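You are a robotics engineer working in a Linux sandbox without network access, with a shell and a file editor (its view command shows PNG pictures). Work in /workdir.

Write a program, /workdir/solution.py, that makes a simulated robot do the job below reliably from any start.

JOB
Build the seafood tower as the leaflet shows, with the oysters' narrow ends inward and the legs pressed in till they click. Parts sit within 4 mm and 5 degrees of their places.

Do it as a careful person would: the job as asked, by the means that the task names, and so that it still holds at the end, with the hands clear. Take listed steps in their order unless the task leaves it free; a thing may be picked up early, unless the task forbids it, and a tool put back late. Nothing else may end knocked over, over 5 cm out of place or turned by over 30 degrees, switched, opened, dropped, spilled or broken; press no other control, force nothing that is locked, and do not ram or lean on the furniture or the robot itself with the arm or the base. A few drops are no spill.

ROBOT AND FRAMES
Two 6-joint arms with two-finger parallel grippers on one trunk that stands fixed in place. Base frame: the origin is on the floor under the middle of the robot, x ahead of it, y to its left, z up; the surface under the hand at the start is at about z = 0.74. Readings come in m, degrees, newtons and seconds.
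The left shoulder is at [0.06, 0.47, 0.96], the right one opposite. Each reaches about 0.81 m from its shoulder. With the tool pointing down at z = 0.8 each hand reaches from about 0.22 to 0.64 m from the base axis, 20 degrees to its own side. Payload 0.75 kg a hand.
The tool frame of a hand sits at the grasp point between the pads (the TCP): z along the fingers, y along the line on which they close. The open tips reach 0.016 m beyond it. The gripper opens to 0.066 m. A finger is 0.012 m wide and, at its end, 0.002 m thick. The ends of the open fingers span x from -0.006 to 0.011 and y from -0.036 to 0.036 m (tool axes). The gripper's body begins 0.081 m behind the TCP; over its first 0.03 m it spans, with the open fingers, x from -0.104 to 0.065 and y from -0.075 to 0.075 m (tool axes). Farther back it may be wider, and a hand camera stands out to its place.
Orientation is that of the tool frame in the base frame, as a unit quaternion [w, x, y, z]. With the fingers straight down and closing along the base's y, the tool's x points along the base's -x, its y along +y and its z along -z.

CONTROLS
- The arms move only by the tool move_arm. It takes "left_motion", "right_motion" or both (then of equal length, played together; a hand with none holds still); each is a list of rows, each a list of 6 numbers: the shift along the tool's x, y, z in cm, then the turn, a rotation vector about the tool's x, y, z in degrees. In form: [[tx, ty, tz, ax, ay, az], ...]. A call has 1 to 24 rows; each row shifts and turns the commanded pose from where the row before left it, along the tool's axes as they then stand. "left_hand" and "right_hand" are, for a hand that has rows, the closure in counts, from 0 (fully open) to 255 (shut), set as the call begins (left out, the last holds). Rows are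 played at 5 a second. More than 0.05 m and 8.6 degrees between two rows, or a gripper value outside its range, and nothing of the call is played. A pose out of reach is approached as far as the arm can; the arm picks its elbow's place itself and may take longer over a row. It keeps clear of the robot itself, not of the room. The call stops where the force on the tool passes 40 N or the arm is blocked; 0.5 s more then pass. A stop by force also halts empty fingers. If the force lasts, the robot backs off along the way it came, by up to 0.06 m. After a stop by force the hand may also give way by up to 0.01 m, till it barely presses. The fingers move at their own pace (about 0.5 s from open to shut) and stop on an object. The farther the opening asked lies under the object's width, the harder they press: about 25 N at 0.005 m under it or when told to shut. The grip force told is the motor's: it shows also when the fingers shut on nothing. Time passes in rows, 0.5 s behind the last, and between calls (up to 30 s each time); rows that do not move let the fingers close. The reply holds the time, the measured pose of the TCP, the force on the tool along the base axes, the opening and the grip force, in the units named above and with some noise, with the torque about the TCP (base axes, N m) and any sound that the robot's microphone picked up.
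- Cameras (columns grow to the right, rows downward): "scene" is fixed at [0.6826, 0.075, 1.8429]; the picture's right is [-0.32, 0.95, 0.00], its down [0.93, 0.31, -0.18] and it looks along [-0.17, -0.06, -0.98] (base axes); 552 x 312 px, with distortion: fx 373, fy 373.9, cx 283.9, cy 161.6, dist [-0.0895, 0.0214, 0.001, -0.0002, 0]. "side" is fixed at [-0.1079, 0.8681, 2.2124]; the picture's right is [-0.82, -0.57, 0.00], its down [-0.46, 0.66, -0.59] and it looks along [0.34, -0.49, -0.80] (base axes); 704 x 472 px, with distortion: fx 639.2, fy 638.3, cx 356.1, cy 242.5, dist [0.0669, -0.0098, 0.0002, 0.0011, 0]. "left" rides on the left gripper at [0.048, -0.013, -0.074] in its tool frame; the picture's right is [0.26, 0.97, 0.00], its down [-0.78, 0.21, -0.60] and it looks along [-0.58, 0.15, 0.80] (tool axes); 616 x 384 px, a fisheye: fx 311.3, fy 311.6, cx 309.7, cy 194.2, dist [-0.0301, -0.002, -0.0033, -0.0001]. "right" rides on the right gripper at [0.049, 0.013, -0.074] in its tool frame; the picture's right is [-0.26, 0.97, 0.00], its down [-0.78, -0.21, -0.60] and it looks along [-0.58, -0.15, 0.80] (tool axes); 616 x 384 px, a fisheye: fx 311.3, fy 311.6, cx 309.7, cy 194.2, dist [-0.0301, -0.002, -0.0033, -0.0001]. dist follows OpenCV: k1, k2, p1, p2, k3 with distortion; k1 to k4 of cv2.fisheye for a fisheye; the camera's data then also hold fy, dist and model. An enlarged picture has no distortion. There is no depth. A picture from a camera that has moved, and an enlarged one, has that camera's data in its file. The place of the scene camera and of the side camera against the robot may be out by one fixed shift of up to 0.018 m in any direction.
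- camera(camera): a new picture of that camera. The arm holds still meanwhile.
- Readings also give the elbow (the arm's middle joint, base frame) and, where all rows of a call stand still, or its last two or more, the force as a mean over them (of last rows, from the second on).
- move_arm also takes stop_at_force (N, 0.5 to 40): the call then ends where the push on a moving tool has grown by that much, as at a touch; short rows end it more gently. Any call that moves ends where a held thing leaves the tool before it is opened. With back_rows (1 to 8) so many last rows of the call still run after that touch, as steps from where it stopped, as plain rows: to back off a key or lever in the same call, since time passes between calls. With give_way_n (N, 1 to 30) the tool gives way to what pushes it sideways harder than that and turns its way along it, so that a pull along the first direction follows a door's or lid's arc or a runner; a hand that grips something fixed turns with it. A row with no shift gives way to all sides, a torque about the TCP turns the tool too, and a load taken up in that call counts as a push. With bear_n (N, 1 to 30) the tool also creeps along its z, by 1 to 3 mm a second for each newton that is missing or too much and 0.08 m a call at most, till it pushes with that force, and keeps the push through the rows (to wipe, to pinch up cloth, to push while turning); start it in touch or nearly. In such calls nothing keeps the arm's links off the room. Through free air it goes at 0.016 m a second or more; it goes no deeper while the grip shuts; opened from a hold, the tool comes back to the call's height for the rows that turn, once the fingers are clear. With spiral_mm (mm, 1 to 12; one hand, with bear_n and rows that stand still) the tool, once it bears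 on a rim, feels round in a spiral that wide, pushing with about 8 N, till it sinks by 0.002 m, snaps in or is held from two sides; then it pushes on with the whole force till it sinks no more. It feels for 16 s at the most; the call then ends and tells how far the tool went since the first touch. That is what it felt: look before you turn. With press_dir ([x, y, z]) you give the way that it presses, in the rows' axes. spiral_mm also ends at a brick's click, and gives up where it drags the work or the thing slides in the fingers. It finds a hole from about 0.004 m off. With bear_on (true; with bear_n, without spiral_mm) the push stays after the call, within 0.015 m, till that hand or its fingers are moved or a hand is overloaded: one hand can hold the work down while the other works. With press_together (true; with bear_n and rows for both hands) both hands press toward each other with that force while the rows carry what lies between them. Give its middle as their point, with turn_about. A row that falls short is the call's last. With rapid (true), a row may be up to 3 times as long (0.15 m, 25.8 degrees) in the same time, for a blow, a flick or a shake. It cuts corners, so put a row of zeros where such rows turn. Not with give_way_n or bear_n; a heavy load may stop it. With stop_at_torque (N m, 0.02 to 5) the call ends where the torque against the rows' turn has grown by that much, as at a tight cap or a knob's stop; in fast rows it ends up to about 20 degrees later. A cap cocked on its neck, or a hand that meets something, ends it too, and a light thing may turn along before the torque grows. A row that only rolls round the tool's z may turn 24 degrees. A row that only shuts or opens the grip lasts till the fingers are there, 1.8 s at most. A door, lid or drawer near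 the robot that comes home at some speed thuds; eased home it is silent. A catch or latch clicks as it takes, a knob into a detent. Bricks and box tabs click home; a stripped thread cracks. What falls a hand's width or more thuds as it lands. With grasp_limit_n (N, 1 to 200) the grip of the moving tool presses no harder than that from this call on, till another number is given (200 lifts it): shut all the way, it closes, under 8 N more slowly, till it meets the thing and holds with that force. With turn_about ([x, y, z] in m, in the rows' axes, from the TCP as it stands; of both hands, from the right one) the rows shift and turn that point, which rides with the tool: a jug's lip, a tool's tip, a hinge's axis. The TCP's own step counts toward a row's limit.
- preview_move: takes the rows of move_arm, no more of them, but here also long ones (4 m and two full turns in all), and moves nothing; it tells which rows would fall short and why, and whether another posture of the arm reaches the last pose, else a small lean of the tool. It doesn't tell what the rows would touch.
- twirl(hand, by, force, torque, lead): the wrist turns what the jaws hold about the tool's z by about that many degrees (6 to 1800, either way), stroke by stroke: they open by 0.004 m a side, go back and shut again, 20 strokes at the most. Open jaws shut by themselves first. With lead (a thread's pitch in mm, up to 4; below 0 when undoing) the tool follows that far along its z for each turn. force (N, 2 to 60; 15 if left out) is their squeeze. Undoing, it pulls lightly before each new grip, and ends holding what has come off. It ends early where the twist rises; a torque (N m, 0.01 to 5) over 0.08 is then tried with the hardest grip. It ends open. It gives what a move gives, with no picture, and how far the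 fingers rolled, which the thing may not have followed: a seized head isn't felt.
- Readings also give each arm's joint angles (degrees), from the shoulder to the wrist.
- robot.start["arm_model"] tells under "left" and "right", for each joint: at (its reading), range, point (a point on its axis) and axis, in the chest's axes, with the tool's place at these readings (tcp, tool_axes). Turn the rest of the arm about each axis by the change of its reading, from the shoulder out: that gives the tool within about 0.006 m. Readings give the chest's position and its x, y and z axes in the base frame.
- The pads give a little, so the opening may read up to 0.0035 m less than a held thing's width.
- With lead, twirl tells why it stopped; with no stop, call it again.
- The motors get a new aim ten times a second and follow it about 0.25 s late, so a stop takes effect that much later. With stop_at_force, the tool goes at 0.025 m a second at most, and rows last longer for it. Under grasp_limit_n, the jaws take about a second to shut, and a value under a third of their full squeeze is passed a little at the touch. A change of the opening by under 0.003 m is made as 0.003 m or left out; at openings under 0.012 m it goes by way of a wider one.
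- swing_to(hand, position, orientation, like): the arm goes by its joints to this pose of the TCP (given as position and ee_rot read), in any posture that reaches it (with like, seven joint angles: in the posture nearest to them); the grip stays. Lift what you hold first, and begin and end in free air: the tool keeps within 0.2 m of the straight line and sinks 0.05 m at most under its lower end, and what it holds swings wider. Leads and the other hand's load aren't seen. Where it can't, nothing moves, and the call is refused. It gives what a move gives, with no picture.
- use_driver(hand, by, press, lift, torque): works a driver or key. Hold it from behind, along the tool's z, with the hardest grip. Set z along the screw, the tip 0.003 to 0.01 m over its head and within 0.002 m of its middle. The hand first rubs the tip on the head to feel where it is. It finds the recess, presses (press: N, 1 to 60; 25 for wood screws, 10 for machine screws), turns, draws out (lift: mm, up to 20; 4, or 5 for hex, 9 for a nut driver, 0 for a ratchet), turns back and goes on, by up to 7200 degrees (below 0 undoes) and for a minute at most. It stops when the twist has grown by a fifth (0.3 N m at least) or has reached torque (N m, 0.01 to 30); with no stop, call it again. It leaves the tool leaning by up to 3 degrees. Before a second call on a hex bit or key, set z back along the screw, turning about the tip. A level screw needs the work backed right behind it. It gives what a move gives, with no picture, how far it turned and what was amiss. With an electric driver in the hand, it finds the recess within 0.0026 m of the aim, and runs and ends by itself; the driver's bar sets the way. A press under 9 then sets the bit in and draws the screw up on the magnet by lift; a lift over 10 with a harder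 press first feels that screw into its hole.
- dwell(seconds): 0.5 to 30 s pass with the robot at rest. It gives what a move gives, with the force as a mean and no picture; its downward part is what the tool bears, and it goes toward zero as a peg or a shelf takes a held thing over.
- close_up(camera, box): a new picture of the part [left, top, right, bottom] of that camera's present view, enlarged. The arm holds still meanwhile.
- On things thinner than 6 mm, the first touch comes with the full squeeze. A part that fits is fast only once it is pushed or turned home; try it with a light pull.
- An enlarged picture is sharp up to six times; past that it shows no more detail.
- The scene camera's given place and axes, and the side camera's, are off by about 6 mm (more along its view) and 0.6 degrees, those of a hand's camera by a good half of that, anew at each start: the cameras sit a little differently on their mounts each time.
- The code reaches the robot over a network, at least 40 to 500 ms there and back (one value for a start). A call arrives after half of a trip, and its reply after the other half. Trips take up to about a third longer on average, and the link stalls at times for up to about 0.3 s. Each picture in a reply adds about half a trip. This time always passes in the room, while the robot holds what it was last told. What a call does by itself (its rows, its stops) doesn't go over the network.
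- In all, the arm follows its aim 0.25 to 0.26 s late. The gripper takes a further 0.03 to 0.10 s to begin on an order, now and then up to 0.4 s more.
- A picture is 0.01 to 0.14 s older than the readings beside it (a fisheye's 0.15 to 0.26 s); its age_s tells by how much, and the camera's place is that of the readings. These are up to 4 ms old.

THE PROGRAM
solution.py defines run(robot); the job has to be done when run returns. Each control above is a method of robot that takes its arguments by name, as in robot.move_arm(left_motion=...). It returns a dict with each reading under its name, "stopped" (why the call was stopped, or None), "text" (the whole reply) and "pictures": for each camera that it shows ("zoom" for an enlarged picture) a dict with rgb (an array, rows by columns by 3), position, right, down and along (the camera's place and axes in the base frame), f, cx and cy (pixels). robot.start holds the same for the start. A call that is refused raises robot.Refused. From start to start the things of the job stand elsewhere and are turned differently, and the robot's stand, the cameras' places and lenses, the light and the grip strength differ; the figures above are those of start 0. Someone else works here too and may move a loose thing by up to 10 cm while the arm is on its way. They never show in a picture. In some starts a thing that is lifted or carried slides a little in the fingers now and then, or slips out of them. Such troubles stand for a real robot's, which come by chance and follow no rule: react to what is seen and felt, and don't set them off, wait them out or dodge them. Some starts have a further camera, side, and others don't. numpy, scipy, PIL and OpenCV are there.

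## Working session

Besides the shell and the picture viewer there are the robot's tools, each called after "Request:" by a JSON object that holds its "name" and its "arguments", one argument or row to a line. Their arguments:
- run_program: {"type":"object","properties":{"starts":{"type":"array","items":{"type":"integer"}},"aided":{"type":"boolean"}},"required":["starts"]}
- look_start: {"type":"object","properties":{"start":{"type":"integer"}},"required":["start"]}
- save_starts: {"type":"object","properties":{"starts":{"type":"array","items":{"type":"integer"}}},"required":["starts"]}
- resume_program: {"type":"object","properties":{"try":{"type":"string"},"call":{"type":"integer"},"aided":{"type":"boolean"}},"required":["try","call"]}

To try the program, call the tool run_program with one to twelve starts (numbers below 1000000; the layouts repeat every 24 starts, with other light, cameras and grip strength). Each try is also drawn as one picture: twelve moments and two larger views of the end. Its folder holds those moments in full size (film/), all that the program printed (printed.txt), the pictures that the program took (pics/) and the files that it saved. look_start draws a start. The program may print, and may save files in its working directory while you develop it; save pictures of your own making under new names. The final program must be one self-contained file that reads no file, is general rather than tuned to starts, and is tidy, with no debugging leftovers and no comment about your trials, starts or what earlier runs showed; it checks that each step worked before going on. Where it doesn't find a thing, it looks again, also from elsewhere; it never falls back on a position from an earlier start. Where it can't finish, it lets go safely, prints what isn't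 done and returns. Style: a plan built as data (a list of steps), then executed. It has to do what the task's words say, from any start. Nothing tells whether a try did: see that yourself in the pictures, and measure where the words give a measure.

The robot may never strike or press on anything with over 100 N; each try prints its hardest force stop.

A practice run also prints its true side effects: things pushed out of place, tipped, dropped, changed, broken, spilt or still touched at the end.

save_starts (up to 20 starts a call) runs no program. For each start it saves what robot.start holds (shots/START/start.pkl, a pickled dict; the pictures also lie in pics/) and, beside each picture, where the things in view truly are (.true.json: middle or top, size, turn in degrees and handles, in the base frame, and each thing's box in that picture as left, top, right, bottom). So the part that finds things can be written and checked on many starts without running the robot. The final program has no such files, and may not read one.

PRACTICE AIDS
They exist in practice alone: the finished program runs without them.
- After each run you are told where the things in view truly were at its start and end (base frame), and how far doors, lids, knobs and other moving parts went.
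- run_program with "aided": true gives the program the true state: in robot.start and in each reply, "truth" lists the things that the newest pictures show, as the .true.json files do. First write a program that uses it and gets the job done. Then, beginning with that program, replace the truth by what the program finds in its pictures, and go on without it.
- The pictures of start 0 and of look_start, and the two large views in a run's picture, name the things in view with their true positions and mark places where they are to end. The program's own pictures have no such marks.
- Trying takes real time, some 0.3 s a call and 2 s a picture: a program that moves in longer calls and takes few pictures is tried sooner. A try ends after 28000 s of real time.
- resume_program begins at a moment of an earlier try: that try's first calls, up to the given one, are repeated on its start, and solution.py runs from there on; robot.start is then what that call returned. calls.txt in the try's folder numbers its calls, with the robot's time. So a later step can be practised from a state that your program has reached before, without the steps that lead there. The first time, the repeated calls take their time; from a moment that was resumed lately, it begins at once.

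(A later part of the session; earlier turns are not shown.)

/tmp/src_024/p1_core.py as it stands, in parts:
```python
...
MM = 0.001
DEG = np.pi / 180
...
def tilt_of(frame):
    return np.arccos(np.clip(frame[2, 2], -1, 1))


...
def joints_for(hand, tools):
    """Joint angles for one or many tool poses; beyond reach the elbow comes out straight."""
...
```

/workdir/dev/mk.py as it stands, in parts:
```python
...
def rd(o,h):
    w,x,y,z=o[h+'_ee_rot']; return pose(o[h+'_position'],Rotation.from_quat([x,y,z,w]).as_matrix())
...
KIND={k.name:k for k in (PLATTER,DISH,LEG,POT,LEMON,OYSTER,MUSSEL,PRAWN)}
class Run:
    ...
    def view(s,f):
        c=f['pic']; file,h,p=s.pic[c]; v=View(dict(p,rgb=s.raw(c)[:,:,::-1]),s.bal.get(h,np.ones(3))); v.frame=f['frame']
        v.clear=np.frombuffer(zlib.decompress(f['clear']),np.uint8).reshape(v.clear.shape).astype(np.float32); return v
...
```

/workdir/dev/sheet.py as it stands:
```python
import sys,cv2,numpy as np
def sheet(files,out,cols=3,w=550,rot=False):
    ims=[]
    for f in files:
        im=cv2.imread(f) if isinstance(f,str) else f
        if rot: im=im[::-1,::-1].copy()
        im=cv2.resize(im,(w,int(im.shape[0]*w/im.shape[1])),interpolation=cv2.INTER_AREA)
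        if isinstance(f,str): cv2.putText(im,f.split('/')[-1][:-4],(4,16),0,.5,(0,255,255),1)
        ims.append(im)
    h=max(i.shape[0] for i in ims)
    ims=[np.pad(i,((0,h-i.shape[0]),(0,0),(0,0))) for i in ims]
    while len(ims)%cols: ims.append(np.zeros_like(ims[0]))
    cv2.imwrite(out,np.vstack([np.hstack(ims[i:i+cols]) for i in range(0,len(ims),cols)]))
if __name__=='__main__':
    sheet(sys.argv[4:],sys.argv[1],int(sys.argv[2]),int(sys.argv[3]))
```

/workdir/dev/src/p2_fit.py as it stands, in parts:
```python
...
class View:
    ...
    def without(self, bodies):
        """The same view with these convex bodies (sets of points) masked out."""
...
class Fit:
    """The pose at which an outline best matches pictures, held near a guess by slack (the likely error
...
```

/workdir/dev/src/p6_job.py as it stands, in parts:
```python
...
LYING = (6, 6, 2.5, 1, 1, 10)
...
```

```bash
cd /workdir/dev; cat src/rec.py; cat mk.py nv.py pick.py cl.py tr.py ed.py; ls /workdir/runs | tail -40
```

```text
import pickle, traceback, time, base64, zlib
np.set_printoptions(suppress=True, precision=2, linewidth=200)
LOG = []
NOTES = []
def fmt(a):
    return ' '.join(f'{x:.2f}' if isinstance(x, (float, np.floating)) else str(x) for x in a)
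def note(*a):
    NOTES.append(f'{CUR.calls if CUR else 0} {fmt(a)}')
def note_fit(view, hidden, kind, guess, slack, reach, fit, score=None):
    if CUR is None: return
    LOG.append(('fit', dict(n=getattr(view, 'number', None), frame=view.frame, hidden=hidden, kind=kind.name, guess=guess, slack=slack, reach=reach, out=fit.frame, share=fit.share, matched=fit.matched, score=score, clear=zlib.compress(view.clear.astype(np.uint8).tobytes(), 1)), None))
    if slack is not FOUND: note('  fit', kind.name, f'{fit.share:.2f}', fit.matched, (inverse(guess) @ fit.frame)[:3, 3] / MM, turn_of((inverse(guess) @ fit.frame)[:3, :3]) / DEG)
CUR = None
class Rec:
    def __init__(s, r):
        global CUR
        CUR = s; s.r = r; s.start = r.start; s.calls = 0; s.pictures = 0; s.Refused = r.Refused
        LOG.append(('start', {}, s.strip(r.start)))
    def strip(s, o):
        o = dict(o); o['pictures'] = {c: {k: v for k, v in p.items() if k != 'rgb'} for c, p in o.get('pictures', {}).items()}; return o
    def __getattr__(s, n):
        f = getattr(s.r, n)
        def g(**k):
            s.calls += 1; s.pictures += n in ("camera", "close_up")
            o = f(**k); LOG.append((n, k, s.strip(o)))
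            extra = [l for l in o['text'].split('\n') if not (l.startswith(('t:', 'left_', 'right_', 'chest', 'taken', 'truth', 'stops so far')) or 'joints allow' in l)]
            if extra and n != 'preview_move': note('  >>', ' | '.join(extra)[:300])
            return o
        return g
def dump(job, name):
    kinds = {id(k): n for n, k in globals().items() if isinstance(k, Kind)}
    idx = lambda c: None if c is None else ('arm', job.arms.index(c)) if c in job.arms else ('thing', job.things.index(c))
    st = dict(arms=[{k: v for k, v in a.__dict__.items() if k != 'robot'} for a in job.arms], bare=zlib.compress(np.packbits(job.bare).tobytes()), passed=[PLAN.index(s) for s in job.passed],
              things=[(kinds[id(t.kind)], t.local, idx(t.carrier), None if t.step is None else PLAN.index(t.step), t.taken_from, t.gripped) for t in job.things], call=job.robot.calls)
    LOG.append(('state', name, copy.deepcopy(st))); note('STATE', name)
def checkpoint(job, step):
    if CUR is not None: dump(job, CUR.calls)
def restore(robot, st, plan=None):
    init = Arm.__init__; Arm.__init__ = lambda s, r, h: setattr(s, 'sounds', '')
    job = Job(robot, plan or PLAN); job.surveyed = True; Arm.__init__ = init
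    for a, d in zip(job.arms, st['arms']):
        a.__dict__.update(d); a.robot = robot
        if 'command' not in d or 'lag' in d: a.command = a.angles - d['lag']
    bare = st['bare'] if not isinstance(st['bare'], bytes) else np.frombuffer(zlib.decompress(st['bare']), np.uint8)
    job.bare = np.unpackbits(bare)[:MAP_SHAPE[0] * MAP_SHAPE[1]].reshape(MAP_SHAPE).astype(bool)
    job.things = [Thing(globals()[t[0]], t[1]) for t in st['things']]; job.passed = {PLAN[i] for i in st.get('passed', [])}
    for t, (k, l, c, s, *more) in zip(job.things, st['things']):
        t.carrier = None if c is None else job.arms[c[1]] if c[0] == 'arm' else job.things[c[1]]
        t.step = None if s is None else PLAN[s]
        if more: t.taken_from, t.gripped = more
    job.platter = job.things[0]; job.get_ready = lambda: None
    robot.calls = st['call']; LOG.append(('resume', st['call'], None))
    return job
def main(robot):
    job = restore(robot, STATE) if 'STATE' in globals() else Job(robot, PLAN)
    ready = job.get_ready
    def get_ready():
        ready()
        for t in job.things: note('thing', t.kind.name, t.frame[:3, 3] * 1000, yaw_of(t.frame) / DEG)
        dump(job, 'ready'); setup(job)
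    job.get_ready = get_ready
    try: job.work()
    except (Trouble, robot.Refused) as trouble: print(f"stopping: {trouble}")
    job.finish()
    if job.undone(): print('not done:', len(job.undone()), job.undone()[0])
    o = robot.dwell(seconds=1); o = robot.r.camera(camera='scene')
    if 'truth' in o: LOG.append(('state', 'truth', {'truth': o['truth']})); note('EVAL', evaluate(o['truth']))
def setup(job): pass
def run(robot):
    robot = Rec(robot); t0 = time.time(); c0 = time.process_time()
    try: main(robot)
    except Exception: print(traceback.format_exc()[-900:])
    finally:
        note('END real', time.time() - t0, 'cpu', time.process_time() - c0)
        pickle.dump(LOG, open('log.pkl', 'wb')); open('notes.txt', 'w').write('\n'.join(NOTES) + '\n')
def evaluate(T):
    """worst misplacement per kind from a truth list"""
    T = T['things'] if isinstance(T, dict) else T
    fr = lambda t, d=0: flat(*t['centre'][:2], t['foot_top_z'][0], (t['yaw'] + d) * DEG)
    P = [fr(t, 90) for t in T if 'platter' in t['name']][0]; D = [fr(t, 90) @ flat(-.0105, 0, 0) for t in T if 'small ice' in t['name']]
    out = []
    for name, kind in (('sauce pot', POT), ('oyster', OYSTER), ('lemon half', LEMON), ('small ice dish', DISH), ('prawn', PRAWN), ('mussel', MUSSEL)):
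        es = []
        for t in T:
            if t['name'] == name:
                F = D[0] if kind is DISH else fr(t); best = None
                for s in PLAN:
                    if s.kind is kind:
                        e = inverse((P if s.base is PLATTER else D[0]) @ s.place) @ F
                        r = (np.linalg.norm(e[:2, 3]) / MM, wrap(yaw_of(e), kind.period) / DEG if kind.period else 0, e[2, 3] / MM, t['tilt'])
                        best = r if best is None or r < best else best
                es.append(best)
        if es: es = np.array(es); out.append(f'{name[:2]}{len(es)} {es[:, 0].max():.1f}mm {np.abs(es[:, 1]).max():.0f}deg z{np.abs(es[:, 2]).max():.0f} t{es[:, 3].max():.0f}')
    return ' | '.join(out)
"""helpers for model building"""
import sys; sys.path.insert(0,'/workdir/dev')
import pickle, numpy as np
exec(''.join(open(f'/workdir/dev/src/{f}.py').read() for f in ('p1_core','p2_fit','p3_models','p4_arm','p5_room','p6_job','p7_job','rec')))
np.set_printoptions(suppress=True, precision=2, linewidth=170)
from sheet import sheet
def rd(o,h):
    w,x,y,z=o[h+'_ee_rot']; return pose(o[h+'_position'],Rotation.from_quat([x,y,z,w]).as_matrix())
def mount(h):
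    s=SIDE[h]; R=np.array([[0.2572*s,0.9664,0],[-0.7755,0.2064*s,-0.5967],[-0.5767,0.1535*s,0.8024]]).T
    u,_,vt=np.linalg.svd(R); return pose([0.0485,-0.0130*s,-0.0737],u@vt)
def truecam(h,frame,x):
    T=frame@inverse(mount(h)); T=shifted(forward(h,joints_for(h,T)+x[:6]),x[6:9]); return T@pose(x[9:12])@mount(h),T
def calib(s,h):
    rows=[r for r in pickle.load(open('/workdir/dev/cal0.pkl','rb'))[s] if r['h']==h]
    def f(x):
        o=[]
        for r in rows:
            C,_=truecam(h,pose(r['pc'],r['Rcam']),x); D=inverse(pose(r['pt'],r['Rt']))@C
            o.append(np.r_[(carry(D,[0,0,.14])-[0,0,.14])*1000,turn_of(D[:3,:3])/DEG*3])
        return np.r_[np.ravel(o),x[:6]*10,x[6:]*30]
    return least_squares(f,np.zeros(12)).x
def draw(view,outline,frame,reach=1.5*MM,k=1):
    im=cv2.resize(np.clip(view.image,0,255).astype(np.uint8)[:,:,::-1],None,fx=k,fy=k,interpolation=cv2.INTER_CUBIC).copy(); eye=(inverse(frame)@view.frame)[:3,3]
    for pc in outline:
        for u in view.project(carry(frame,pc.seen_from(eye)[0])): cv2.circle(im,tuple(np.clip(np.round(((u+.5)*k-.5)*8),-1e5,1e5).astype(int)),10,(255,0,255),-1,cv2.LINE_AA,3)
    for u in find_edges(view,outline,frame,reach)[1]: cv2.circle(im,tuple(np.round(((u+.5)*k-.5)*8).astype(int)),6,(0,255,0),-1,cv2.LINE_AA,3)
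    return im
def objviews(name):
    L=pickle.load(open('/workdir/runs/009_start9/log.pkl','rb')); out=[]; X={}
    for i,(n,k,o) in enumerate(L):
        if n=='obj' and o[0]==name:
            h=o[1]; X.setdefault(h,None); X[h]=calib(9,h) if X[h] is None else X[h]
            v=View(L[i-1][2]['pictures']['zoom'],np.array([1.02,.99,1.0])); v.frame,v.tool=truecam(h,v.frame,X[h]); out.append(v)
    return out
def refine(views,frames,make,p0,sig,reaches=(3,2,1.2,1,.8,.6),vs=(.4,.4,.4,.1,.1,.1),extra=None):
    """fit model parameters p (mm) and small per-view pose changes"""
    p=np.array(p0,float); n=len(p); d=np.zeros((len(views),6)); sig=np.broadcast_to(sig,n); sc=np.array([MM]*3+[DEG]*3)
    F=lambda i,d:frames[i]@pose(d[i,:3]*MM,spin(d[i,3:]*DEG))
    for reach in reaches:
        obs=[]
        for i,v in enumerate(views):
            eye=(inverse(F(i,d))@v.frame)[:3,3]
            for j,pc in enumerate(make(p)):
                full=pc.points if not isinstance(pc,Tube) else pc.seen_from(eye)[0]
                if not len(pc.seen_from(eye)[0]): continue
                P,uv,nn,s,_=find_edges(v,[pc],F(i,d),reach*MM)
                if len(P): obs.append((i,j,eye,np.linalg.norm(P[:,None]-full[None],axis=2).argmin(1),uv,nn,s,len(full)))
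        def f(x):
            m=make(x[:n]); dd=x[n:].reshape(-1,6); o=[]
            for i,j,eye,idx,uv,nn,s,cnt in obs:
                full=m[j].points if not isinstance(m[j],Tube) else m[j].seen_from(eye)[0]
                if len(full)!=cnt: o.append(np.zeros(len(idx))); continue
                r=((views[i].project(carry(F(i,dd),full[idx]))-uv)*nn).sum(1)/s/MM/(reach*.25)
                o.append(np.sign(r)*np.sqrt(np.log1p(r*r)))
            return np.concatenate(o+[(x[:n]-p0)/sig,(dd/vs).ravel()]+([extra(x[:n])] if extra else []))
        r=least_squares(f,np.r_[p,d.ravel()],max_nfev=5,diff_step=None); p=r.x[:n]; d=r.x[n:].reshape(-1,6)
    print('points',sum(len(o[3]) for o in obs),'rms',np.sqrt(np.mean(r.fun**2))*reach*.25)
    return p,[F(i,d) for i in range(len(views))]
def ortho(v,frame,half,step=0.15*MM,grid=10):
    line=np.arange(-int(half/step),int(half/step)+1)*step
    x,y=np.meshgrid(line,-line)
    im=sample(np.ascontiguousarray(np.clip(v.image,0,255).astype(np.uint8)[:,:,::-1]),v.project(carry(frame,np.stack([x,y,0*x],-1)))).copy()
    n=int(half/step)
    if grid:
      for g in range(-int(half/MM/grid),int(half/MM/grid)+1):
        for h in range(-int(half/MM/grid),int(half/MM/grid)+1):
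            cv2.circle(im,(n+round(g*grid*MM/step),n-round(h*grid*MM/step)),3 if g==h==0 else 1,(255,0,0),-1)
    return im
def star(radii,z,a=1,b=1,x=0,y=0):
    t=np.arange(len(radii))*2*np.pi/len(radii)
    d=unit(np.c_[a*np.cos(t),b*np.sin(t)])
    return np.c_[x+radii*d[:,0],y+radii*d[:,1],z+0*t]*MM
import glob
KIND={k.name:k for k in (PLATTER,DISH,LEG,POT,LEMON,OYSTER,MUSSEL,PRAWN)}
class Run:
    def __init__(s,name):
        s.dir=(glob.glob(f'/workdir/runs/{name}')+glob.glob(f'/workdir/runs/{name}*'))[0]; s.log=pickle.load(open(s.dir+'/log.pkl','rb'))
        files=sorted(glob.glob(s.dir+'/pics/*.png'),key=lambda f:int(f.split('/')[-1].split('_')[0])); n=sum(n in('camera','close_up') for n,k,o in s.log)
        files=[f for f in files if not f.endswith('_scene.png') or f==files[0]]; files=files[len(files)-n:]; s.pic={}; s.fits=[]; s.calls={}; c=0
        st=[o for n,k,o in s.log if n=='state' and 'arms' in o]; s.bal={a['hand']:a['balance'] for a in st[0]['arms']} if st else {h:np.ones(3) for h in HANDS}
        for n,k,o in s.log:
            if n=='resume': c=k
            elif n=='fit': k['call']=c; k['pic']=max(s.pic); s.fits.append(k)
            elif n not in('state','start'):
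                c+=1; s.calls[c]=(n,k,o)
                if n in('camera','close_up'): s.pic[c]=(files[len(s.pic)],k['camera'],list(o['pictures'].values())[0])
    def raw(s,c): return cv2.imread(s.pic[c][0])
    def view(s,f):
        c=f['pic']; file,h,p=s.pic[c]; v=View(dict(p,rgb=s.raw(c)[:,:,::-1]),s.bal.get(h,np.ones(3))); v.frame=f['frame']
        v.clear=np.frombuffer(zlib.decompress(f['clear']),np.uint8).reshape(v.clear.shape).astype(np.float32); return v
    def refit(s,f): return Fit([s.view(f).without(f['hidden'])],KIND[f['kind']].outline,f['guess'],f['slack'],f['reach'])
    def show(s,f,k=2,crop=None,frame=None):
        v=s.view(f).without(f['hidden']); F=f['out'] if frame is None else frame; im=draw(v,KIND[f['kind']].outline,F,k=k)
        m=cv2.resize(v.clear,None,fx=k,fy=k,interpolation=cv2.INTER_NEAREST).astype(np.uint8); cs,_=cv2.findContours(m,cv2.RETR_LIST,cv2.CHAIN_APPROX_SIMPLE); cv2.drawContours(im,cs,-1,(0,0,255),1)
        if crop:
            u=(v.project(carry(F,KIND[f['kind']].face[0].points).mean(0))*k).astype(int); im=np.pad(im,((crop,crop),(crop,crop),(0,0))); u=np.clip(u,0,[616*k,384*k]); im=im[u[1]:u[1]+2*crop,u[0]:u[0]+2*crop].copy()
        cv2.putText(im,f"{f['pic']} {f['kind'][:5]} {f['share']:.2f} {f['matched']}",(4,14),0,.5,(0,255,255),1); return im
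class Fake: calls=0
def job_at(R,name):
    st=[o for n,k,o in R.log if n=='state' and str(k)==str(name)][0]
    return restore(Fake(),copy.deepcopy(st))
def path_of(R,c,arm):
    """true poses commanded in call c, as shifts from the pose before"""
    n,k,o=R.calls[c]; h=arm.hand; prev=R.calls[max(i for i in R.calls if i<c and R.calls[i][0]=='move_arm')][2]; T=rd(prev,h); out=[]
    for r in k[h+'_motion']: T=T@pose(np.array(r[:3])/100,spin(np.array(r[3:])*DEG)); out.append(arm.tool_at(joints_for(h,T)))
    return out
import sys,re
# compact notes: one line per hop;  python nv.py RUN [lo hi]
f=f'/workdir/runs/{sys.argv[1]}/notes.txt'; lo=int(sys.argv[2]) if len(sys.argv)>2 else 0; hi=int(sys.argv[3]) if len(sys.argv)>3 else 1e9
full=len(sys.argv)>2
r1=lambda s:re.sub(r'\s+',' ',re.sub(r'-?\d+\.\d*',lambda m:f'{float(m.group()):.1f}'.replace('-0.0','0').replace('.0',''),s)).replace('[ ','[').replace(' ]',']')
r0=lambda s:re.sub(r'\s+',' ',re.sub(r'-?\d+\.\d*',lambda m:f'{round(float(m.group()))}',s)).replace('[ ','[').replace(' ]',']')
nums=lambda s:[float(x) for x in re.findall(r'-?\d+\.?\d*',s)]
out=''; last=None; res=0
for l in open(f):
    m=re.match(r'(\d+) +(\S+) ?(.*)',l.strip())
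    if not m: continue
    c,k,rest=int(m.group(1)),m.group(2),m.group(3)
    if c<lo or c>hi or k in('calibration','thing','fingers','STATE') or (k=='survey' and not full): continue
    if k=='fit':
        q=re.match(r'(\D+) (\d\.\d+) (\d+)',rest)
        if (c,q.group(1))!=last and (full or float(q.group(2))<.56): out+=f' {q.group(1)[:2]}{float(q.group(2))*100:.0f}'+(f'/{q.group(3)}@{c}' if float(q.group(2))<.56 else '')
        last=(c,q.group(1))
    elif k=='plan': print(out) if out else 0; out=f'{c} '+r0(rest).replace('left','L').replace('right','R')
    elif k=='hop': out+=' >'+('' if 'True' in rest else 'REST')+r0(rest.split()[1])
    elif k=='held':
        v=nums(rest)
        if full or max(map(abs,v))>3.5: out+=' H'+r0(rest)
    elif k=='result':
        v=nums(rest); e=(v[0]**2+v[1]**2)**.5; a=v[5] if rest[:2] in('oy','pr','mu') else 0
        if full or e>2 or abs(a)>2.5: out+=f' ={rest[:2]}{e:.1f}/{a:.0f}'
    elif k in('pick','place'):
        if full or nums(rest)[0]>1.9: out+=f' {k}'+r1(rest)
    elif k=='gap': out+=' G'+r0(rest)
    elif k in('down','press','off') and not full: out+=' '+k[0]+'%.0f/%.0f'%tuple(nums(rest)[-2:])
    elif k=='>>': out+=' >>'+rest[:40] if 'stopped' not in rest and not rest.startswith('stops so far') else ''
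    elif k=='TROUBLE': out+=f' !!{c} '+rest[:90]
    else: out+=f' {k}'+r1(rest)
print(out)
"""python pick.py RUN:pic:kindprefix ... [k]: chosen fits drawn"""
from mk import *
ims=[]; runs={}
for a in sys.argv[1:]:
    r,c,*k=a.split(':'); R=runs.setdefault(r,None) or Run(r); runs[r]=R; c=min(R.pic,key=lambda p:abs(p-int(c)))
    fs=[f for f in R.fits if f['pic']==c and (not k or f['kind'].startswith(k[0]))]
    im=R.show(fs[0],k=2) if fs else cv2.resize(R.raw(c),None,fx=2,fy=2)
    ims.append(im)
sheet(ims,'/workdir/viz/a.png',2,800)
"""python cl.py RUN lo hi: calls"""
from mk import *
R=Run(sys.argv[1]); lo,hi=int(sys.argv[2]),int(sys.argv[3])
st=[o for n,k,o in R.log if n=='state' and 'arms' in o][-1]; A={a['hand']:a for a in st['arms']}
def true(o,h): a=A[h]; return shifted(forward(h,joints_for(h,rd(o,h))+a['offsets']),a['shift'])
np.set_printoptions(precision=1)
for c in range(lo,hi+1):
    if c not in R.calls: continue
    n,k,o=R.calls[c]
    if n=='move_arm':
        h='left' if 'left_motion' in k else 'right'; T=true(o,h)
        print(c,'%.1f'%o['t'],h[0],len(k[h+'_motion']),T[:3,3]*1000,(joints_for(h,rd(o,h))/DEG).round().astype(int),o[h+'_force'],'%.1f'%(o[h+'_finger_gap']*1000),o[h+'_grip_force'],k.get(h+'_hand',''),o.get('heard',''),o['stopped'] or '')
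    else: print(c,n)
"""python tr.py RUN name lo hi: changes of the truth of things so named"""
from mk import *
R=Run(sys.argv[1]); seen=set()
for c,(n,k,o) in R.calls.items():
    T=o.get('truth') or []; T=T['things'] if isinstance(T,dict) else T
    for t in T:
        if any(w in t['name'] for w in sys.argv[2].split(',')):
            key=(t['name'][:2],*np.round(np.array(t['centre'])*1000).astype(int).tolist(),round(t['yaw']),t['tilt'])
            if key not in seen and int(sys.argv[3])<=c<=int(sys.argv[4]): print(c,*key,end=' | ')
            seen.add(key)
print()
def sub(f,a,b,n=1):
    s=open('/workdir/dev/src/'+f).read(); assert s.count(a)>=1,(f,a); open('/workdir/dev/src/'+f,'w').write(s.replace(a,b) if n==0 else s.replace(a,b,n))
def between(f,a,b,new):
    s=open('/workdir/dev/src/'+f).read(); i=s.index(a); j=s.index(b,i+1) if b else len(s); open('/workdir/dev/src/'+f,'w').write(s[:i]+new+s[j:])
009_start9
010_start9
011_start0
011_start1
011_start13
011_start16
011_start20
011_start21
011_start22
011_start9
012_start0
012_start9
013_start9
014_start9
015_start9
016_start9
017_start9
018_start9
019_start9
020_start9
021_start9
022_start9
023_start0
023_start1
024_start26
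024_start35
024_start37
024_start47
025_start51
025_start52
025_start53
025_start54
025_start55
025_start56
025_start58
025_start60
025_start62
025_start63
025_start64
025_start65
```

View /workdir/viz/a.png

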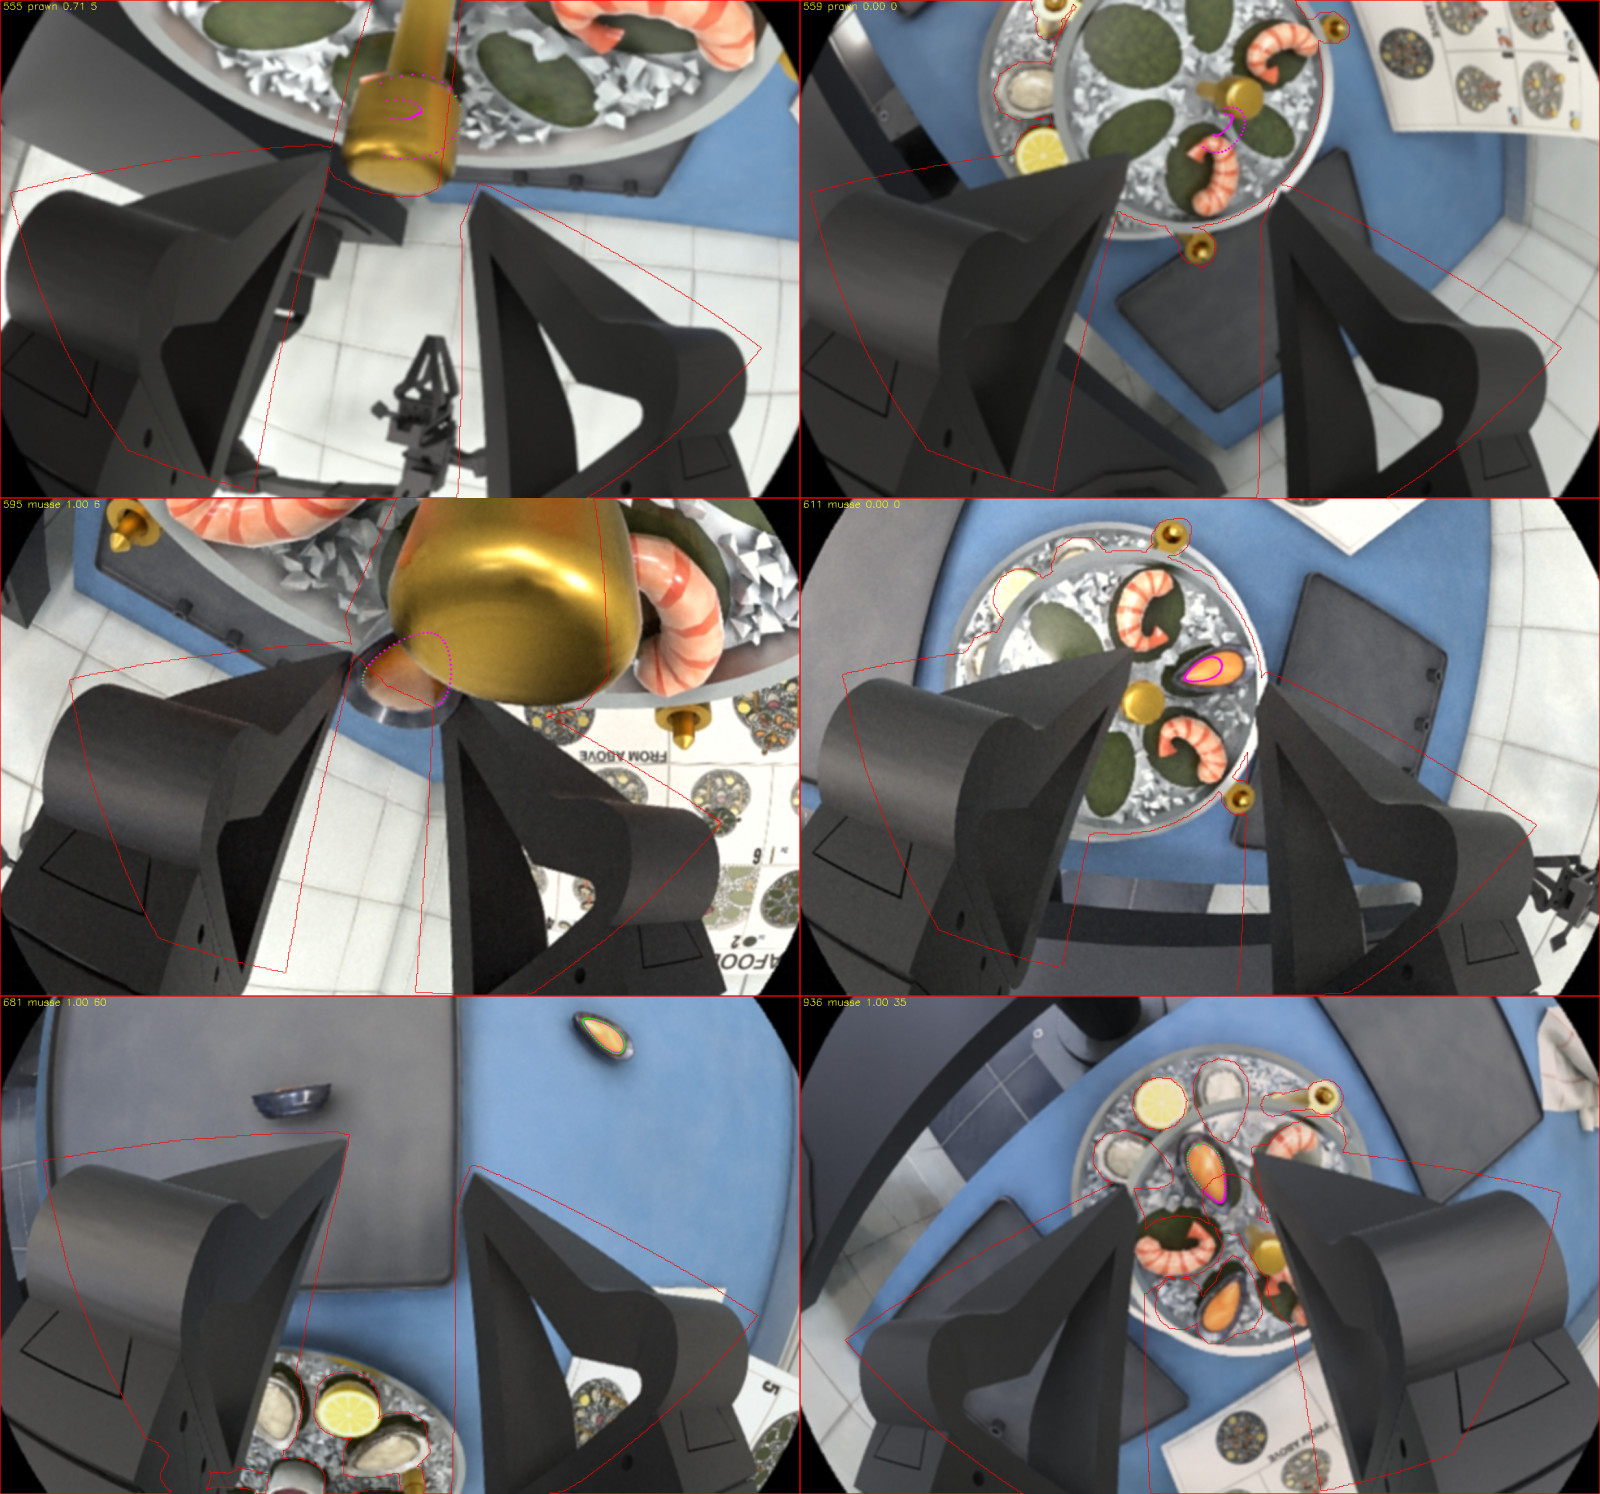

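```bash
cd /workdir; grep EVAL runs/025*/notes.txt; grep END runs/025*/notes.txt; ls runs/025_start56; df -h /workdir | tail -1
```

```text
runs/025_start51/notes.txt:821 EVAL sa1 1.4mm 0deg z0 t0 | oy6 2.4mm 2deg z0 t0 | le3 2.5mm 0deg z0 t0 | sm1 0.9mm 0deg z0 t0 | pr2 2.5mm 1deg z2 t0 | mu2 1.9mm 1deg z2 t0
runs/025_start52/notes.txt:1768 EVAL sa1 2.2mm 0deg z0 t0 | oy6 3.1mm 2deg z0 t0 | le3 2.3mm 0deg z0 t0 | sm1 1.2mm 0deg z0 t0 | pr2 1.4mm 1deg z2 t0 | mu2 1.8mm 12deg z2 t0
runs/025_start53/notes.txt:1709 EVAL sa1 1.0mm 0deg z0 t0 | oy6 3.4mm 3deg z0 t0 | le3 2.5mm 0deg z0 t0 | sm1 299.6mm 6deg z127 t0 | pr2 618.0mm 123deg z10 t0 | mu2 689.6mm 113deg z14 t0
runs/025_start54/notes.txt:1648 EVAL sa1 1.0mm 0deg z0 t0 | oy6 5.9mm 11deg z0 t0 | le3 39.0mm 0deg z4 t13 | sm1 286.4mm 1deg z127 t0 | pr2 640.6mm 124deg z10 t0 | mu2 623.4mm 145deg z10 t0
runs/025_start55/notes.txt:1889 EVAL sa1 0.0mm 0deg z0 t0 | oy6 2.4mm 2deg z0 t0 | le3 1.5mm 0deg z0 t0 | sm1 2.7mm 0deg z0 t0 | pr2 1.8mm 1deg z2 t0 | mu2 269.3mm 58deg z147 t83
runs/025_start56/notes.txt:1660 EVAL sa1 2.8mm 0deg z2 t8 | oy6 3.0mm 2deg z0 t0 | le3 2.0mm 0deg z0 t0 | sm1 1.5mm 0deg z0 t0 | pr2 5.4mm 2deg z13 t8 | mu2 438.9mm 168deg z141 t0
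runs/025_start58/notes.txt:720 EVAL sa1 1.4mm 0deg z0 t0 | oy6 3.0mm 1deg z0 t0 | le3 2.8mm 0deg z0 t0 | sm1 0.5mm 0deg z0 t0 | pr2 2.4mm 1deg z2 t0 | mu2 1.5mm 1deg z2 t0
runs/025_start60/notes.txt:789 EVAL sa1 1.0mm 0deg z0 t0 | oy6 2.4mm 1deg z0 t0 | le3 2.4mm 0deg z0 t0 | sm1 0.7mm 0deg z0 t0 | pr2 2.2mm 2deg z2 t0 | mu2 3.1mm 3deg z2 t0
runs/025_start62/notes.txt:1437 EVAL sa1 1.0mm 0deg z0 t7 | oy6 2.0mm 1deg z0 t0 | le3 2.0mm 0deg z0 t0 | sm1 0.5mm 0deg z0 t0 | pr2 5.6mm 6deg z2 t0 | mu2 27.9mm 27deg z6 t44
runs/025_start63/notes.txt:777 EVAL sa1 1.4mm 0deg z0 t0 | oy6 3.5mm 3deg z0 t0 | le3 1.7mm 0deg z0 t0 | sm1 1.5mm 0deg z0 t0 | pr2 2.4mm 0deg z2 t0 | mu2 1.9mm 1deg z2 t0
runs/025_start64/notes.txt:717 EVAL sa1 2.2mm 0deg z0 t0 | oy6 2.1mm 3deg z0 t0 | le3 2.1mm 0deg z0 t0 | sm1 1.5mm 0deg z0 t0 | pr2 2.4mm 1deg z2 t0 | mu2 345.6mm 168deg z141 t0
runs/025_start65/notes.txt:900 EVAL sa1 1.4mm 0deg z0 t0 | oy6 2.0mm 2deg z0 t0 | le3 1.7mm 0deg z0 t0 | sm1 1.9mm 0deg z0 t0 | pr2 1.5mm 2deg z2 t0 | mu2 2.7mm 1deg z2 t0
runs/025_start51/notes.txt:821 END real 1786.72 cpu 73.55
runs/025_start52/notes.txt:1768 END real 4020.15 cpu 437.07
runs/025_start53/notes.txt:1709 END real 3420.77 cpu 195.47
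runs/025_start54/notes.txt:1648 END real 3450.84 cpu 172.43
runs/025_start55/notes.txt:1889 END real 4450.15 cpu 571.07
runs/025_start56/notes.txt:1660 END real 3586.98 cpu 247.89
runs/025_start58/notes.txt:720 END real 1665.97 cpu 58.73
runs/025_start60/notes.txt:789 END real 1938.44 cpu 59.17
runs/025_start62/notes.txt:1437 END real 3585.77 cpu 398.03
runs/025_start63/notes.txt:777 END real 1719.24 cpu 62.26
runs/025_start64/notes.txt:717 END real 1765.06 cpu 87.88
runs/025_start65/notes.txt:900 END real 2047.15 cpu 64.54
calls.txt
film
film.png
log.pkl
notes.txt
pics
printed.txt
solution.py
/dev/vda        252G  4.4G   77G   6% /
```

```bash
cd /workdir/dev; cat slips.py; cat > st1.py <<'E'
"""stats of picks and places: python st1.py 025"""
from mk import *
import re,collections
nums=lambda s:[float(x) for x in re.findall(r'-?\d+\.?\d*(?:e-?\d+)?',s)]
P=collections.defaultdict(list); K=collections.defaultdict(list)
for d in sorted(glob.glob(f'/workdir/runs/{sys.argv[1]}_*')):
    R=Run(d.split('/')[-1]); kind=hand=None
    for l in open(d+'/notes.txt'):
        w=l.split()
        if w[1]=='plan': kind=w[2]; hand='left' if 'left' in w else 'right'
        if w[1]=='place':
            c=int(w[0]); v=nums(l.split('place')[1]); P[kind,hand].append(v+[R.calls[c][2][hand+'_force'][2]])
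        if w[1]=='pick':
            c=int(w[0]); K[kind,hand].append([float(w[2]),R.calls[c][2][hand+'_force'][2]])
for k in sorted(P):
    a=np.array(P[k]); print('place',k,len(a),'med',np.median(a,0),'sd',1.48*np.median(np.abs(a-np.median(a,0)),0),'z>2.5:',(a[:,3]>2.5).sum(),'F>15',(a[:,4]>15).sum())
for k in sorted(K):
    a=np.array(K[k]); print('pick',k,len(a),'miss pct',np.percentile(a[:,0],[50,90,100]),'F',np.percentile(a[:,1],[10,50,90,100]))
E
OMP_NUM_THREADS=1 python st1.py 025
```

```text
"""python slips.py RUN... : the calls round each slip"""
from mk import *
for r in sys.argv[1:]:
    R=Run(r); notes=open(R.dir+'/notes.txt').read().split('\n')
    for c,(n,k,o) in R.calls.items():
        if o.get('stopped') and 'left the tool' in o['stopped']:
            h='left' if 'left_motion' in k else 'right'
            g=max(i for i in R.calls if i<c and R.calls[i][1].get(h+'_hand')==255); og=R.calls[g][2]; prev=R.calls[max(i for i in R.calls if i<c and R.calls[i][0]=='move_arm')][2]
            what=[l for l in notes if ' plan ' in l and int(l.split()[0])<c][-1].split()[2]
            print(r,c,what,'calls since grip',c-g,'dt %.1f'%(o['t']-og['t']),o['stopped'][11:17],'of',len(k[h+'_motion']),'from',((np.array(prev[h+'_position'])-og[h+'_position'])*1000).round(),'to',((np.array(o[h+'_position'])-og[h+'_position'])*1000).round(),'gap %.0f>%.0f'%(prev[h+'_finger_gap']*1000,o[h+'_finger_gap']*1000),o.get('heard',''))
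place ('leg', 'right') 36 med [ 1.17  0.17 -0.06 17.43 -0.95] sd [0.43 0.84 1.02 2.17 0.67] z>2.5: 36 F>15 0
place ('lemon', 'left') 1 med [ 1.17  1.12 -0.12  1.31  0.4 ] sd [0. 0. 0. 0. 0.] z>2.5: 0 F>15 0
place ('lemon', 'right') 41 med [ 0.96  0.15  0.7  -0.05 -0.1 ] sd [0.34 0.71 0.83 0.5  0.89] z>2.5: 1 F>15 0
place ('mussel', 'left') 31 med [ 1.    0.52 -0.91  1.43  0.8 ] sd [0.31 0.68 0.7  2.38 1.63] z>2.5: 9 F>15 2
place ('mussel', 'right') 14 med [1.12 0.98 0.13 2.38 2.85] sd [0.22 0.94 0.68 1.32 2.22] z>2.5: 6 F>15 0
place ('oyster', 'left') 91 med [ 0.99  0.41 -0.92  1.25  0.  ] sd [0.38 0.96 0.92 2.44 1.18] z>2.5: 29 F>15 0
place ('oyster', 'right') 53 med [ 0.95  0.56  0.32  0.22 -0.4 ] sd [0.44 0.64 0.61 1.17 0.74] z>2.5: 3 F>15 0
place ('prawn', 'left') 32 med [ 0.91  0.06 -0.56  0.72  0.45] sd [0.47 1.08 0.47 1.29 1.48] z>2.5: 8 F>15 0
place ('prawn', 'right') 17 med [0.87 0.56 0.2  1.87 0.6 ] sd [0.53 0.73 0.5  1.47 2.37] z>2.5: 6 F>15 0
place ('sauce', 'right') 16 med [ 0.89  0.55  0.89  0.09 -0.55] sd [0.44 1.83 1.38 1.33 1.04] z>2.5: 4 F>15 0
place ('small', 'right') 11 med [ 1.16 -0.22  0.   11.06 -3.7 ] sd [0.31 0.87 0.68 4.22 2.96] z>2.5: 11 F>15 0
pick ('leg', 'right') 36 miss pct [1.15 1.69 2.2 ] F [-1.35 -0.6   0.    0.3 ]
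pick ('lemon', 'left') 1 miss pct [1.74 1.74 1.74] F [-1.2 -1.2 -1.2 -1.2]
pick ('lemon', 'right') 36 miss pct [0.92 1.64 1.78] F [-1.35 -0.6   0.05  0.4 ]
pick ('mussel', 'left') 29 miss pct [1.33 1.91 4.63] F [-1.4 -0.4  0.3  9.1]
pick ('mussel', 'right') 13 miss pct [1.16 1.54 1.77] F [-1.22 -0.5   0.24  0.5 ]
pick ('oyster', 'left') 81 miss pct [1.22 1.71 6.44] F [-1.5 -0.4  1.3 35.6]
pick ('oyster', 'right') 53 miss pct [1.1  1.57 3.26] F [-1.26 -0.6   0.28  3.3 ]
pick ('prawn', 'left') 31 miss pct [1.08 1.61 1.74] F [-1.6 -0.6 -0.2  0.9]
pick ('prawn', 'right') 19 miss pct [1.4  2.77 3.85] F [-0.4   0.3   2.24  2.5 ]
pick ('sauce', 'right') 12 miss pct [0.98 1.67 1.76] F [-2.1  -1.25 -0.13  0.4 ]
pick ('small', 'right') 10 miss pct [0.99 1.11 1.2 ] F [-0.65 -0.3   0.42  0.6 ]
```

```bash
cd /workdir/dev; cat > st2.py <<'E'
from mk import *
import re,collections
nums=lambda s:[float(x) for x in re.findall(r'-?\d+\.?\d*(?:e-?\d+)?',s)]
np.set_printoptions(precision=1)
for d in sorted(glob.glob(f'/workdir/runs/{sys.argv[1]}_*')):
    R=Run(d.split('/')[-1]); kind=hand=None; out=''
    for l in open(d+'/notes.txt'):
        w=l.split()
        if w[1]=='plan': kind=w[2]; hand='left' if 'left' in w else 'right'
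        if w[1]=='place' and kind in sys.argv[2].split(','):
            c=int(w[0]); v=nums(l.split('place')[1]); F=R.calls[c][2][hand+'_force']; j=joints_for(hand,rd(R.calls[c][2],hand))/DEG
            if kind=='sauce' or v[3]>2.5 or F[2]>3: out+=f' | {c}{kind[0]}{hand[0]} {v[1]:.0f},{v[2]:.0f},{v[3]:.1f} F{F[2]:.0f} e{j[2]:.0f}'
    print(d[-2:],out)
E
OMP_NUM_THREADS=1 python st2.py 025 sauce; OMP_NUM_THREADS=1 python st2.py 025 oyster,prawn,mussel,lemon;  OMP_NUM_THREADS=1 python slips.py $(cd ../runs; ls -d 023* 024* 025*)
```

```text
51  | 67sr 3,2,3.2 F1 e70 | 70sr 0,-0,0.3 F-2 e70
52  | 67sr 2,3,4.7 F3 e55 | 69sr 1,1,0.1 F0 e55
53  | 67sr 2,0,-0.8 F-2 e54
54  | 67sr 1,1,-0.0 F-1 e58
55  | 55sr -1,1,-0.8 F-2 e52
56  | 66sr 2,1,0.2 F-1 e67 | 68sr 2,2,4.3 F0 e67 | 70sr 2,2,4.2 F-0 e67
58  | 77sr -0,-0,-1.1 F-0 e71
60  | 48sr 0,2,-0.8 F-0 e49
62  | 69sr 0,1,1.7 F2 e66
63  | 68sr -1,-0,0.1 F-1 e65
64  | 46sr -1,-1,-0.8 F-1 e65
65  | 75sr 0,1,-0.6 F-1 e48
51  | 112ol 0,-2,3.5 F1 e54 | 114ol 0,-2,3.5 F1 e54 | 178ol 1,-3,3.4 F2 e53 | 180ol 1,-2,2.9 F3 e53 | 182ol 0,-0,2.8 F0 e53 | 571pl -1,-0,1.7 F4 e46 | 601ml 1,-1,4.4 F4 e38 | 624ml 1,-1,6.3 F6 e44 | 675mr 2,0,2.2 F5 e82
52  | 89ol 0,-2,3.3 F1 e46 | 133ol 1,-1,3.3 F0 e46 | 647pr 1,1,4.2 F5 e61 | 668pl 0,-1,4.8 F5 e45 | 709pr -0,-1,2.6 F-1 e51 | 740ml 1,-1,0.5 F3 e51 | 787mr 1,-0,4.5 F3 e56 | 830mr 0,1,1.8 F4 e50
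53  | 86ol 1,-1,3.5 F1 e41 | 208ol -0,-1,3.3 F-1 e40
54  | 86ol 1,-2,2.7 F1 e51 | 127ol 1,-1,3.2 F-1 e51
55  | 557pl 0,-0,3.4 F1 e42 | 600pr 1,0,4.2 F0 e40 | 658mr 1,-1,2.9 F0 e60
56  | 91ol 1,-1,4.9 F0 e41 | 131ol 1,-3,3.0 F1 e58 | 171ol 1,-1,2.7 F-0 e63 | 212ol 0,-1,2.9 F-1 e58 | 301lr 1,1,3.0 F0 e39 | 583pl 1,-2,6.9 F6 e37 | 586pl -1,-1,5.3 F9 e37
58  | 121ol 0,-2,2.6 F-1 e69 | 140or 1,-0,2.4 F4 e98
60  | 501pl 0,-0,2.9 F4 e41 | 706mr 2,0,3.9 F6 e41
62  | 89ol 0,-1,3.5 F0 e53 | 553pr 1,-1,2.9 F1 e79 | 575pl 1,-1,0.2 F3 e39 | 635ml 2,-1,12.9 F12 e33 | 639ml 2,-1,12.7 F18 e34 | 643ml 1,-1,12.5 F20 e34 | 769mr 5,-1,6.1 F8 e63 | 771mr -1,-0,1.8 F7 e64
63  | 90ol 1,-2,3.7 F2 e48 | 92ol 1,-1,3.3 F2 e48 | 149ol 1,-2,4.8 F2 e69 | 151ol 2,-3,4.9 F3 e69 | 153ol 1,-2,4.6 F4 e69 | 239ol 1,-1,4.1 F1 e48 | 283ol 1,-0,3.2 F1 e60 | 313ol 1,-1,1.5 F4 e69 | 586pr 1,1,3.7 F3 e36 | 631pr 1,1,3.7 F6 e71 | 652pl 1,-0,4.3 F3 e41 | 697mr 1,-0,5.2 F4 e62 | 719ml -0,0,5.1 F1 e45 | 760mr 1,0,3.2 F2 e76
64  | 84or 0,1,2.9 F0 e51 | 224or 2,1,4.7 F2 e68 | 226or 1,1,4.2 F5 e68 | 685pl 1,-1,4.0 F8 e41 | 711ml 0,-1,3.5 F2 e42
65  | 142ol 1,-2,3.3 F2 e48 | 145ol 0,-1,3.3 F0 e47 | 233ol 2,-3,3.3 F0 e51 | 275ol 1,-2,4.2 F2 e51 | 281ol 1,-1,4.1 F2 e50 | 676pl -0,-1,2.8 F0 e40 | 804ml 1,-2,3.2 F4 e102 | 806ml 1,-2,3.0 F3 e102
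023_start0 547 prawn calls since grip 2 dt 2.7 row 3  of 6 from [ 0. -0.  0.] to [ 0. -0. 12.] gap 28>12 
023_start0 584 prawn calls since grip 2 dt 3.7 row 4  of 6 from [0. 0. 0.] to [ 3. -1. 28.] gap 29>1 
023_start0 600 prawn calls since grip 2 dt 2.8 row 5  of 6 from [ 0. -0.  0.] to [ 1. -1. 29.] gap 31>17 
024_start26 186 oyster calls since grip 2 dt 2.6 row 7  of 9 from [ 0. -0.  0.] to [-0.  1. 29.] gap 44>36 
024_start26 201 oyster calls since grip 2 dt 2.4 row 7  of 9 from [0. 0. 0.] to [ 1.  0. 29.] gap 44>37 
024_start26 288 oyster calls since grip 2 dt 2.2 row 4  of 9 from [0. 0. 0.] to [-1. -1. 23.] gap 50>44 
024_start26 535 small calls since grip 4 dt 5.0 row 5  of 18 from [-4. -1. 21.] to [ -1.  -1. 155.] gap 21>0 
024_start26 866 mussel calls since grip 4 dt 5.4 row 7  of 14 from [ 1. -1. 29.] to [ -1.  -2. 203.] gap 26>12 
025_start52 306 oyster calls since grip 2 dt 3.2 row 5  of 9 from [0. 0. 0.] to [-0. -0. 28.] gap 50>26 
025_start52 319 oyster calls since grip 2 dt 3.1 row 5  of 9 from [0. 0. 0.] to [ 1.  1. 30.] gap 50>29 
025_start52 930 mussel calls since grip 2 dt 2.5 row 5  of 9 from [0. 0. 0.] to [-0. -0. 25.] gap 30>20 
025_start53 143 oyster calls since grip 2 dt 2.0 row 4  of 9 from [0. 0. 0.] to [ 0. -1. 19.] gap 48>44 
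025_start53 369 oyster calls since grip 2 dt 2.5 row 6  of 9 from [0. 0. 0.] to [ 0.  0. 28.] gap 44>32 
025_start55 675 mussel calls since grip 4 dt 7.8 row 11 of 17 from [ 3.  0. 30.] to [  5. -49. 208.] gap 25>0 thud
025_start58 569 mussel calls since grip 2 dt 3.9 row 9  of 9 from [0. 0. 0.] to [-3.  0. 22.] gap 26>0 
025_start64 99 oyster calls since grip 2 dt 3.3 row 6  of 9 from [0. 0. 0.] to [-2. -1. 27.] gap 49>31 
025_start64 113 oyster calls since grip 2 dt 3.0 row 6  of 9 from [0. 0. 0.] to [ 2.  0. 31.] gap 48>29 
```

```bash
cd /workdir/dev; cat > st3.py <<'E'
"""tilt as fitted vs truth"""
from mk import *
import collections
np.set_printoptions(precision=1)
S=collections.defaultdict(list)
for d in sorted(glob.glob(f'/workdir/runs/{sys.argv[1]}_*')):
    R=Run(d.split('/')[-1])
    for f in R.fits:
        if tuple(f['slack'])!=LYING or f['kind'] in('leg','small dish') or f['share']<.55 or f['matched']<20: continue
        T=R.calls[f['pic']][2].get('truth') or []; T=T['things'] if isinstance(T,dict) else T
        c=[t for t in T if t['name']==f['kind'] and np.hypot(*(np.array(t['centre'][:2])-f['out'][:2,3]))<.025]
        if not c: continue
        fit=Fit([R.view(f).without(f['hidden'])],KIND[f['kind']].outline,f['out'],(6,6,3,8,8,10),3*MM)
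        dist=np.linalg.norm(f['frame'][:3,3]-f['out'][:3,3])
        S[f['kind'],dist<.19].append((c[0]['tilt'],tilt_of(fit.frame)/DEG,fit.shown,fit.share,int(d[-2:]),f['pic']))
for k in sorted(S):
    a=np.array(S[k]); fl=a[a[:,0]<1]; print(k,len(fl),'flat: pct50,90,99,100',np.percentile(fl[:,1],[50,90,99,100]),' tilted:',[f'{r[0]:.0f}>{r[1]:.0f}' for r in a[a[:,0]>=3]][:25])
E
OMP_NUM_THREADS=1 python st3.py 025
```

```text
('lemon half', np.False_) 51 flat: pct50,90,99,100 [1.9 3.  5.5 7. ]  tilted: []
('lemon half', np.True_) 87 flat: pct50,90,99,100 [0.5 1.1 1.5 1.6]  tilted: ['13>10']
('mussel', np.False_) 9 flat: pct50,90,99,100 [0.9 2.3 2.9 2.9]  tilted: []
('mussel', np.True_) 46 flat: pct50,90,99,100 [0.8 1.7 2.7 3.1]  tilted: ['44>4']
('oyster', np.False_) 233 flat: pct50,90,99,100 [0.6 1.4 2.4 3.1]  tilted: []
('oyster', np.True_) 218 flat: pct50,90,99,100 [1.5 2.8 4.  4.4]  tilted: ['8>4', '11>9', '10>7', '8>6', '10>7', '7>5', '11>8', '9>4', '6>5', '6>4']
('prawn', np.False_) 24 flat: pct50,90,99,100 [1.5 2.5 2.9 2.9]  tilted: []
('prawn', np.True_) 63 flat: pct50,90,99,100 [1.6 2.4 3.  3.1]  tilted: []
('sauce pot', np.False_) 28 flat: pct50,90,99,100 [0.6 1.2 3.4 3.9]  tilted: ['8>7', '8>3', '8>4', '7>6', '7>5', '7>5']
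('sauce pot', np.True_) 22 flat: pct50,90,99,100 [1.3 1.9 2.4 2.5]  tilted: ['8>7', '7>6']
```

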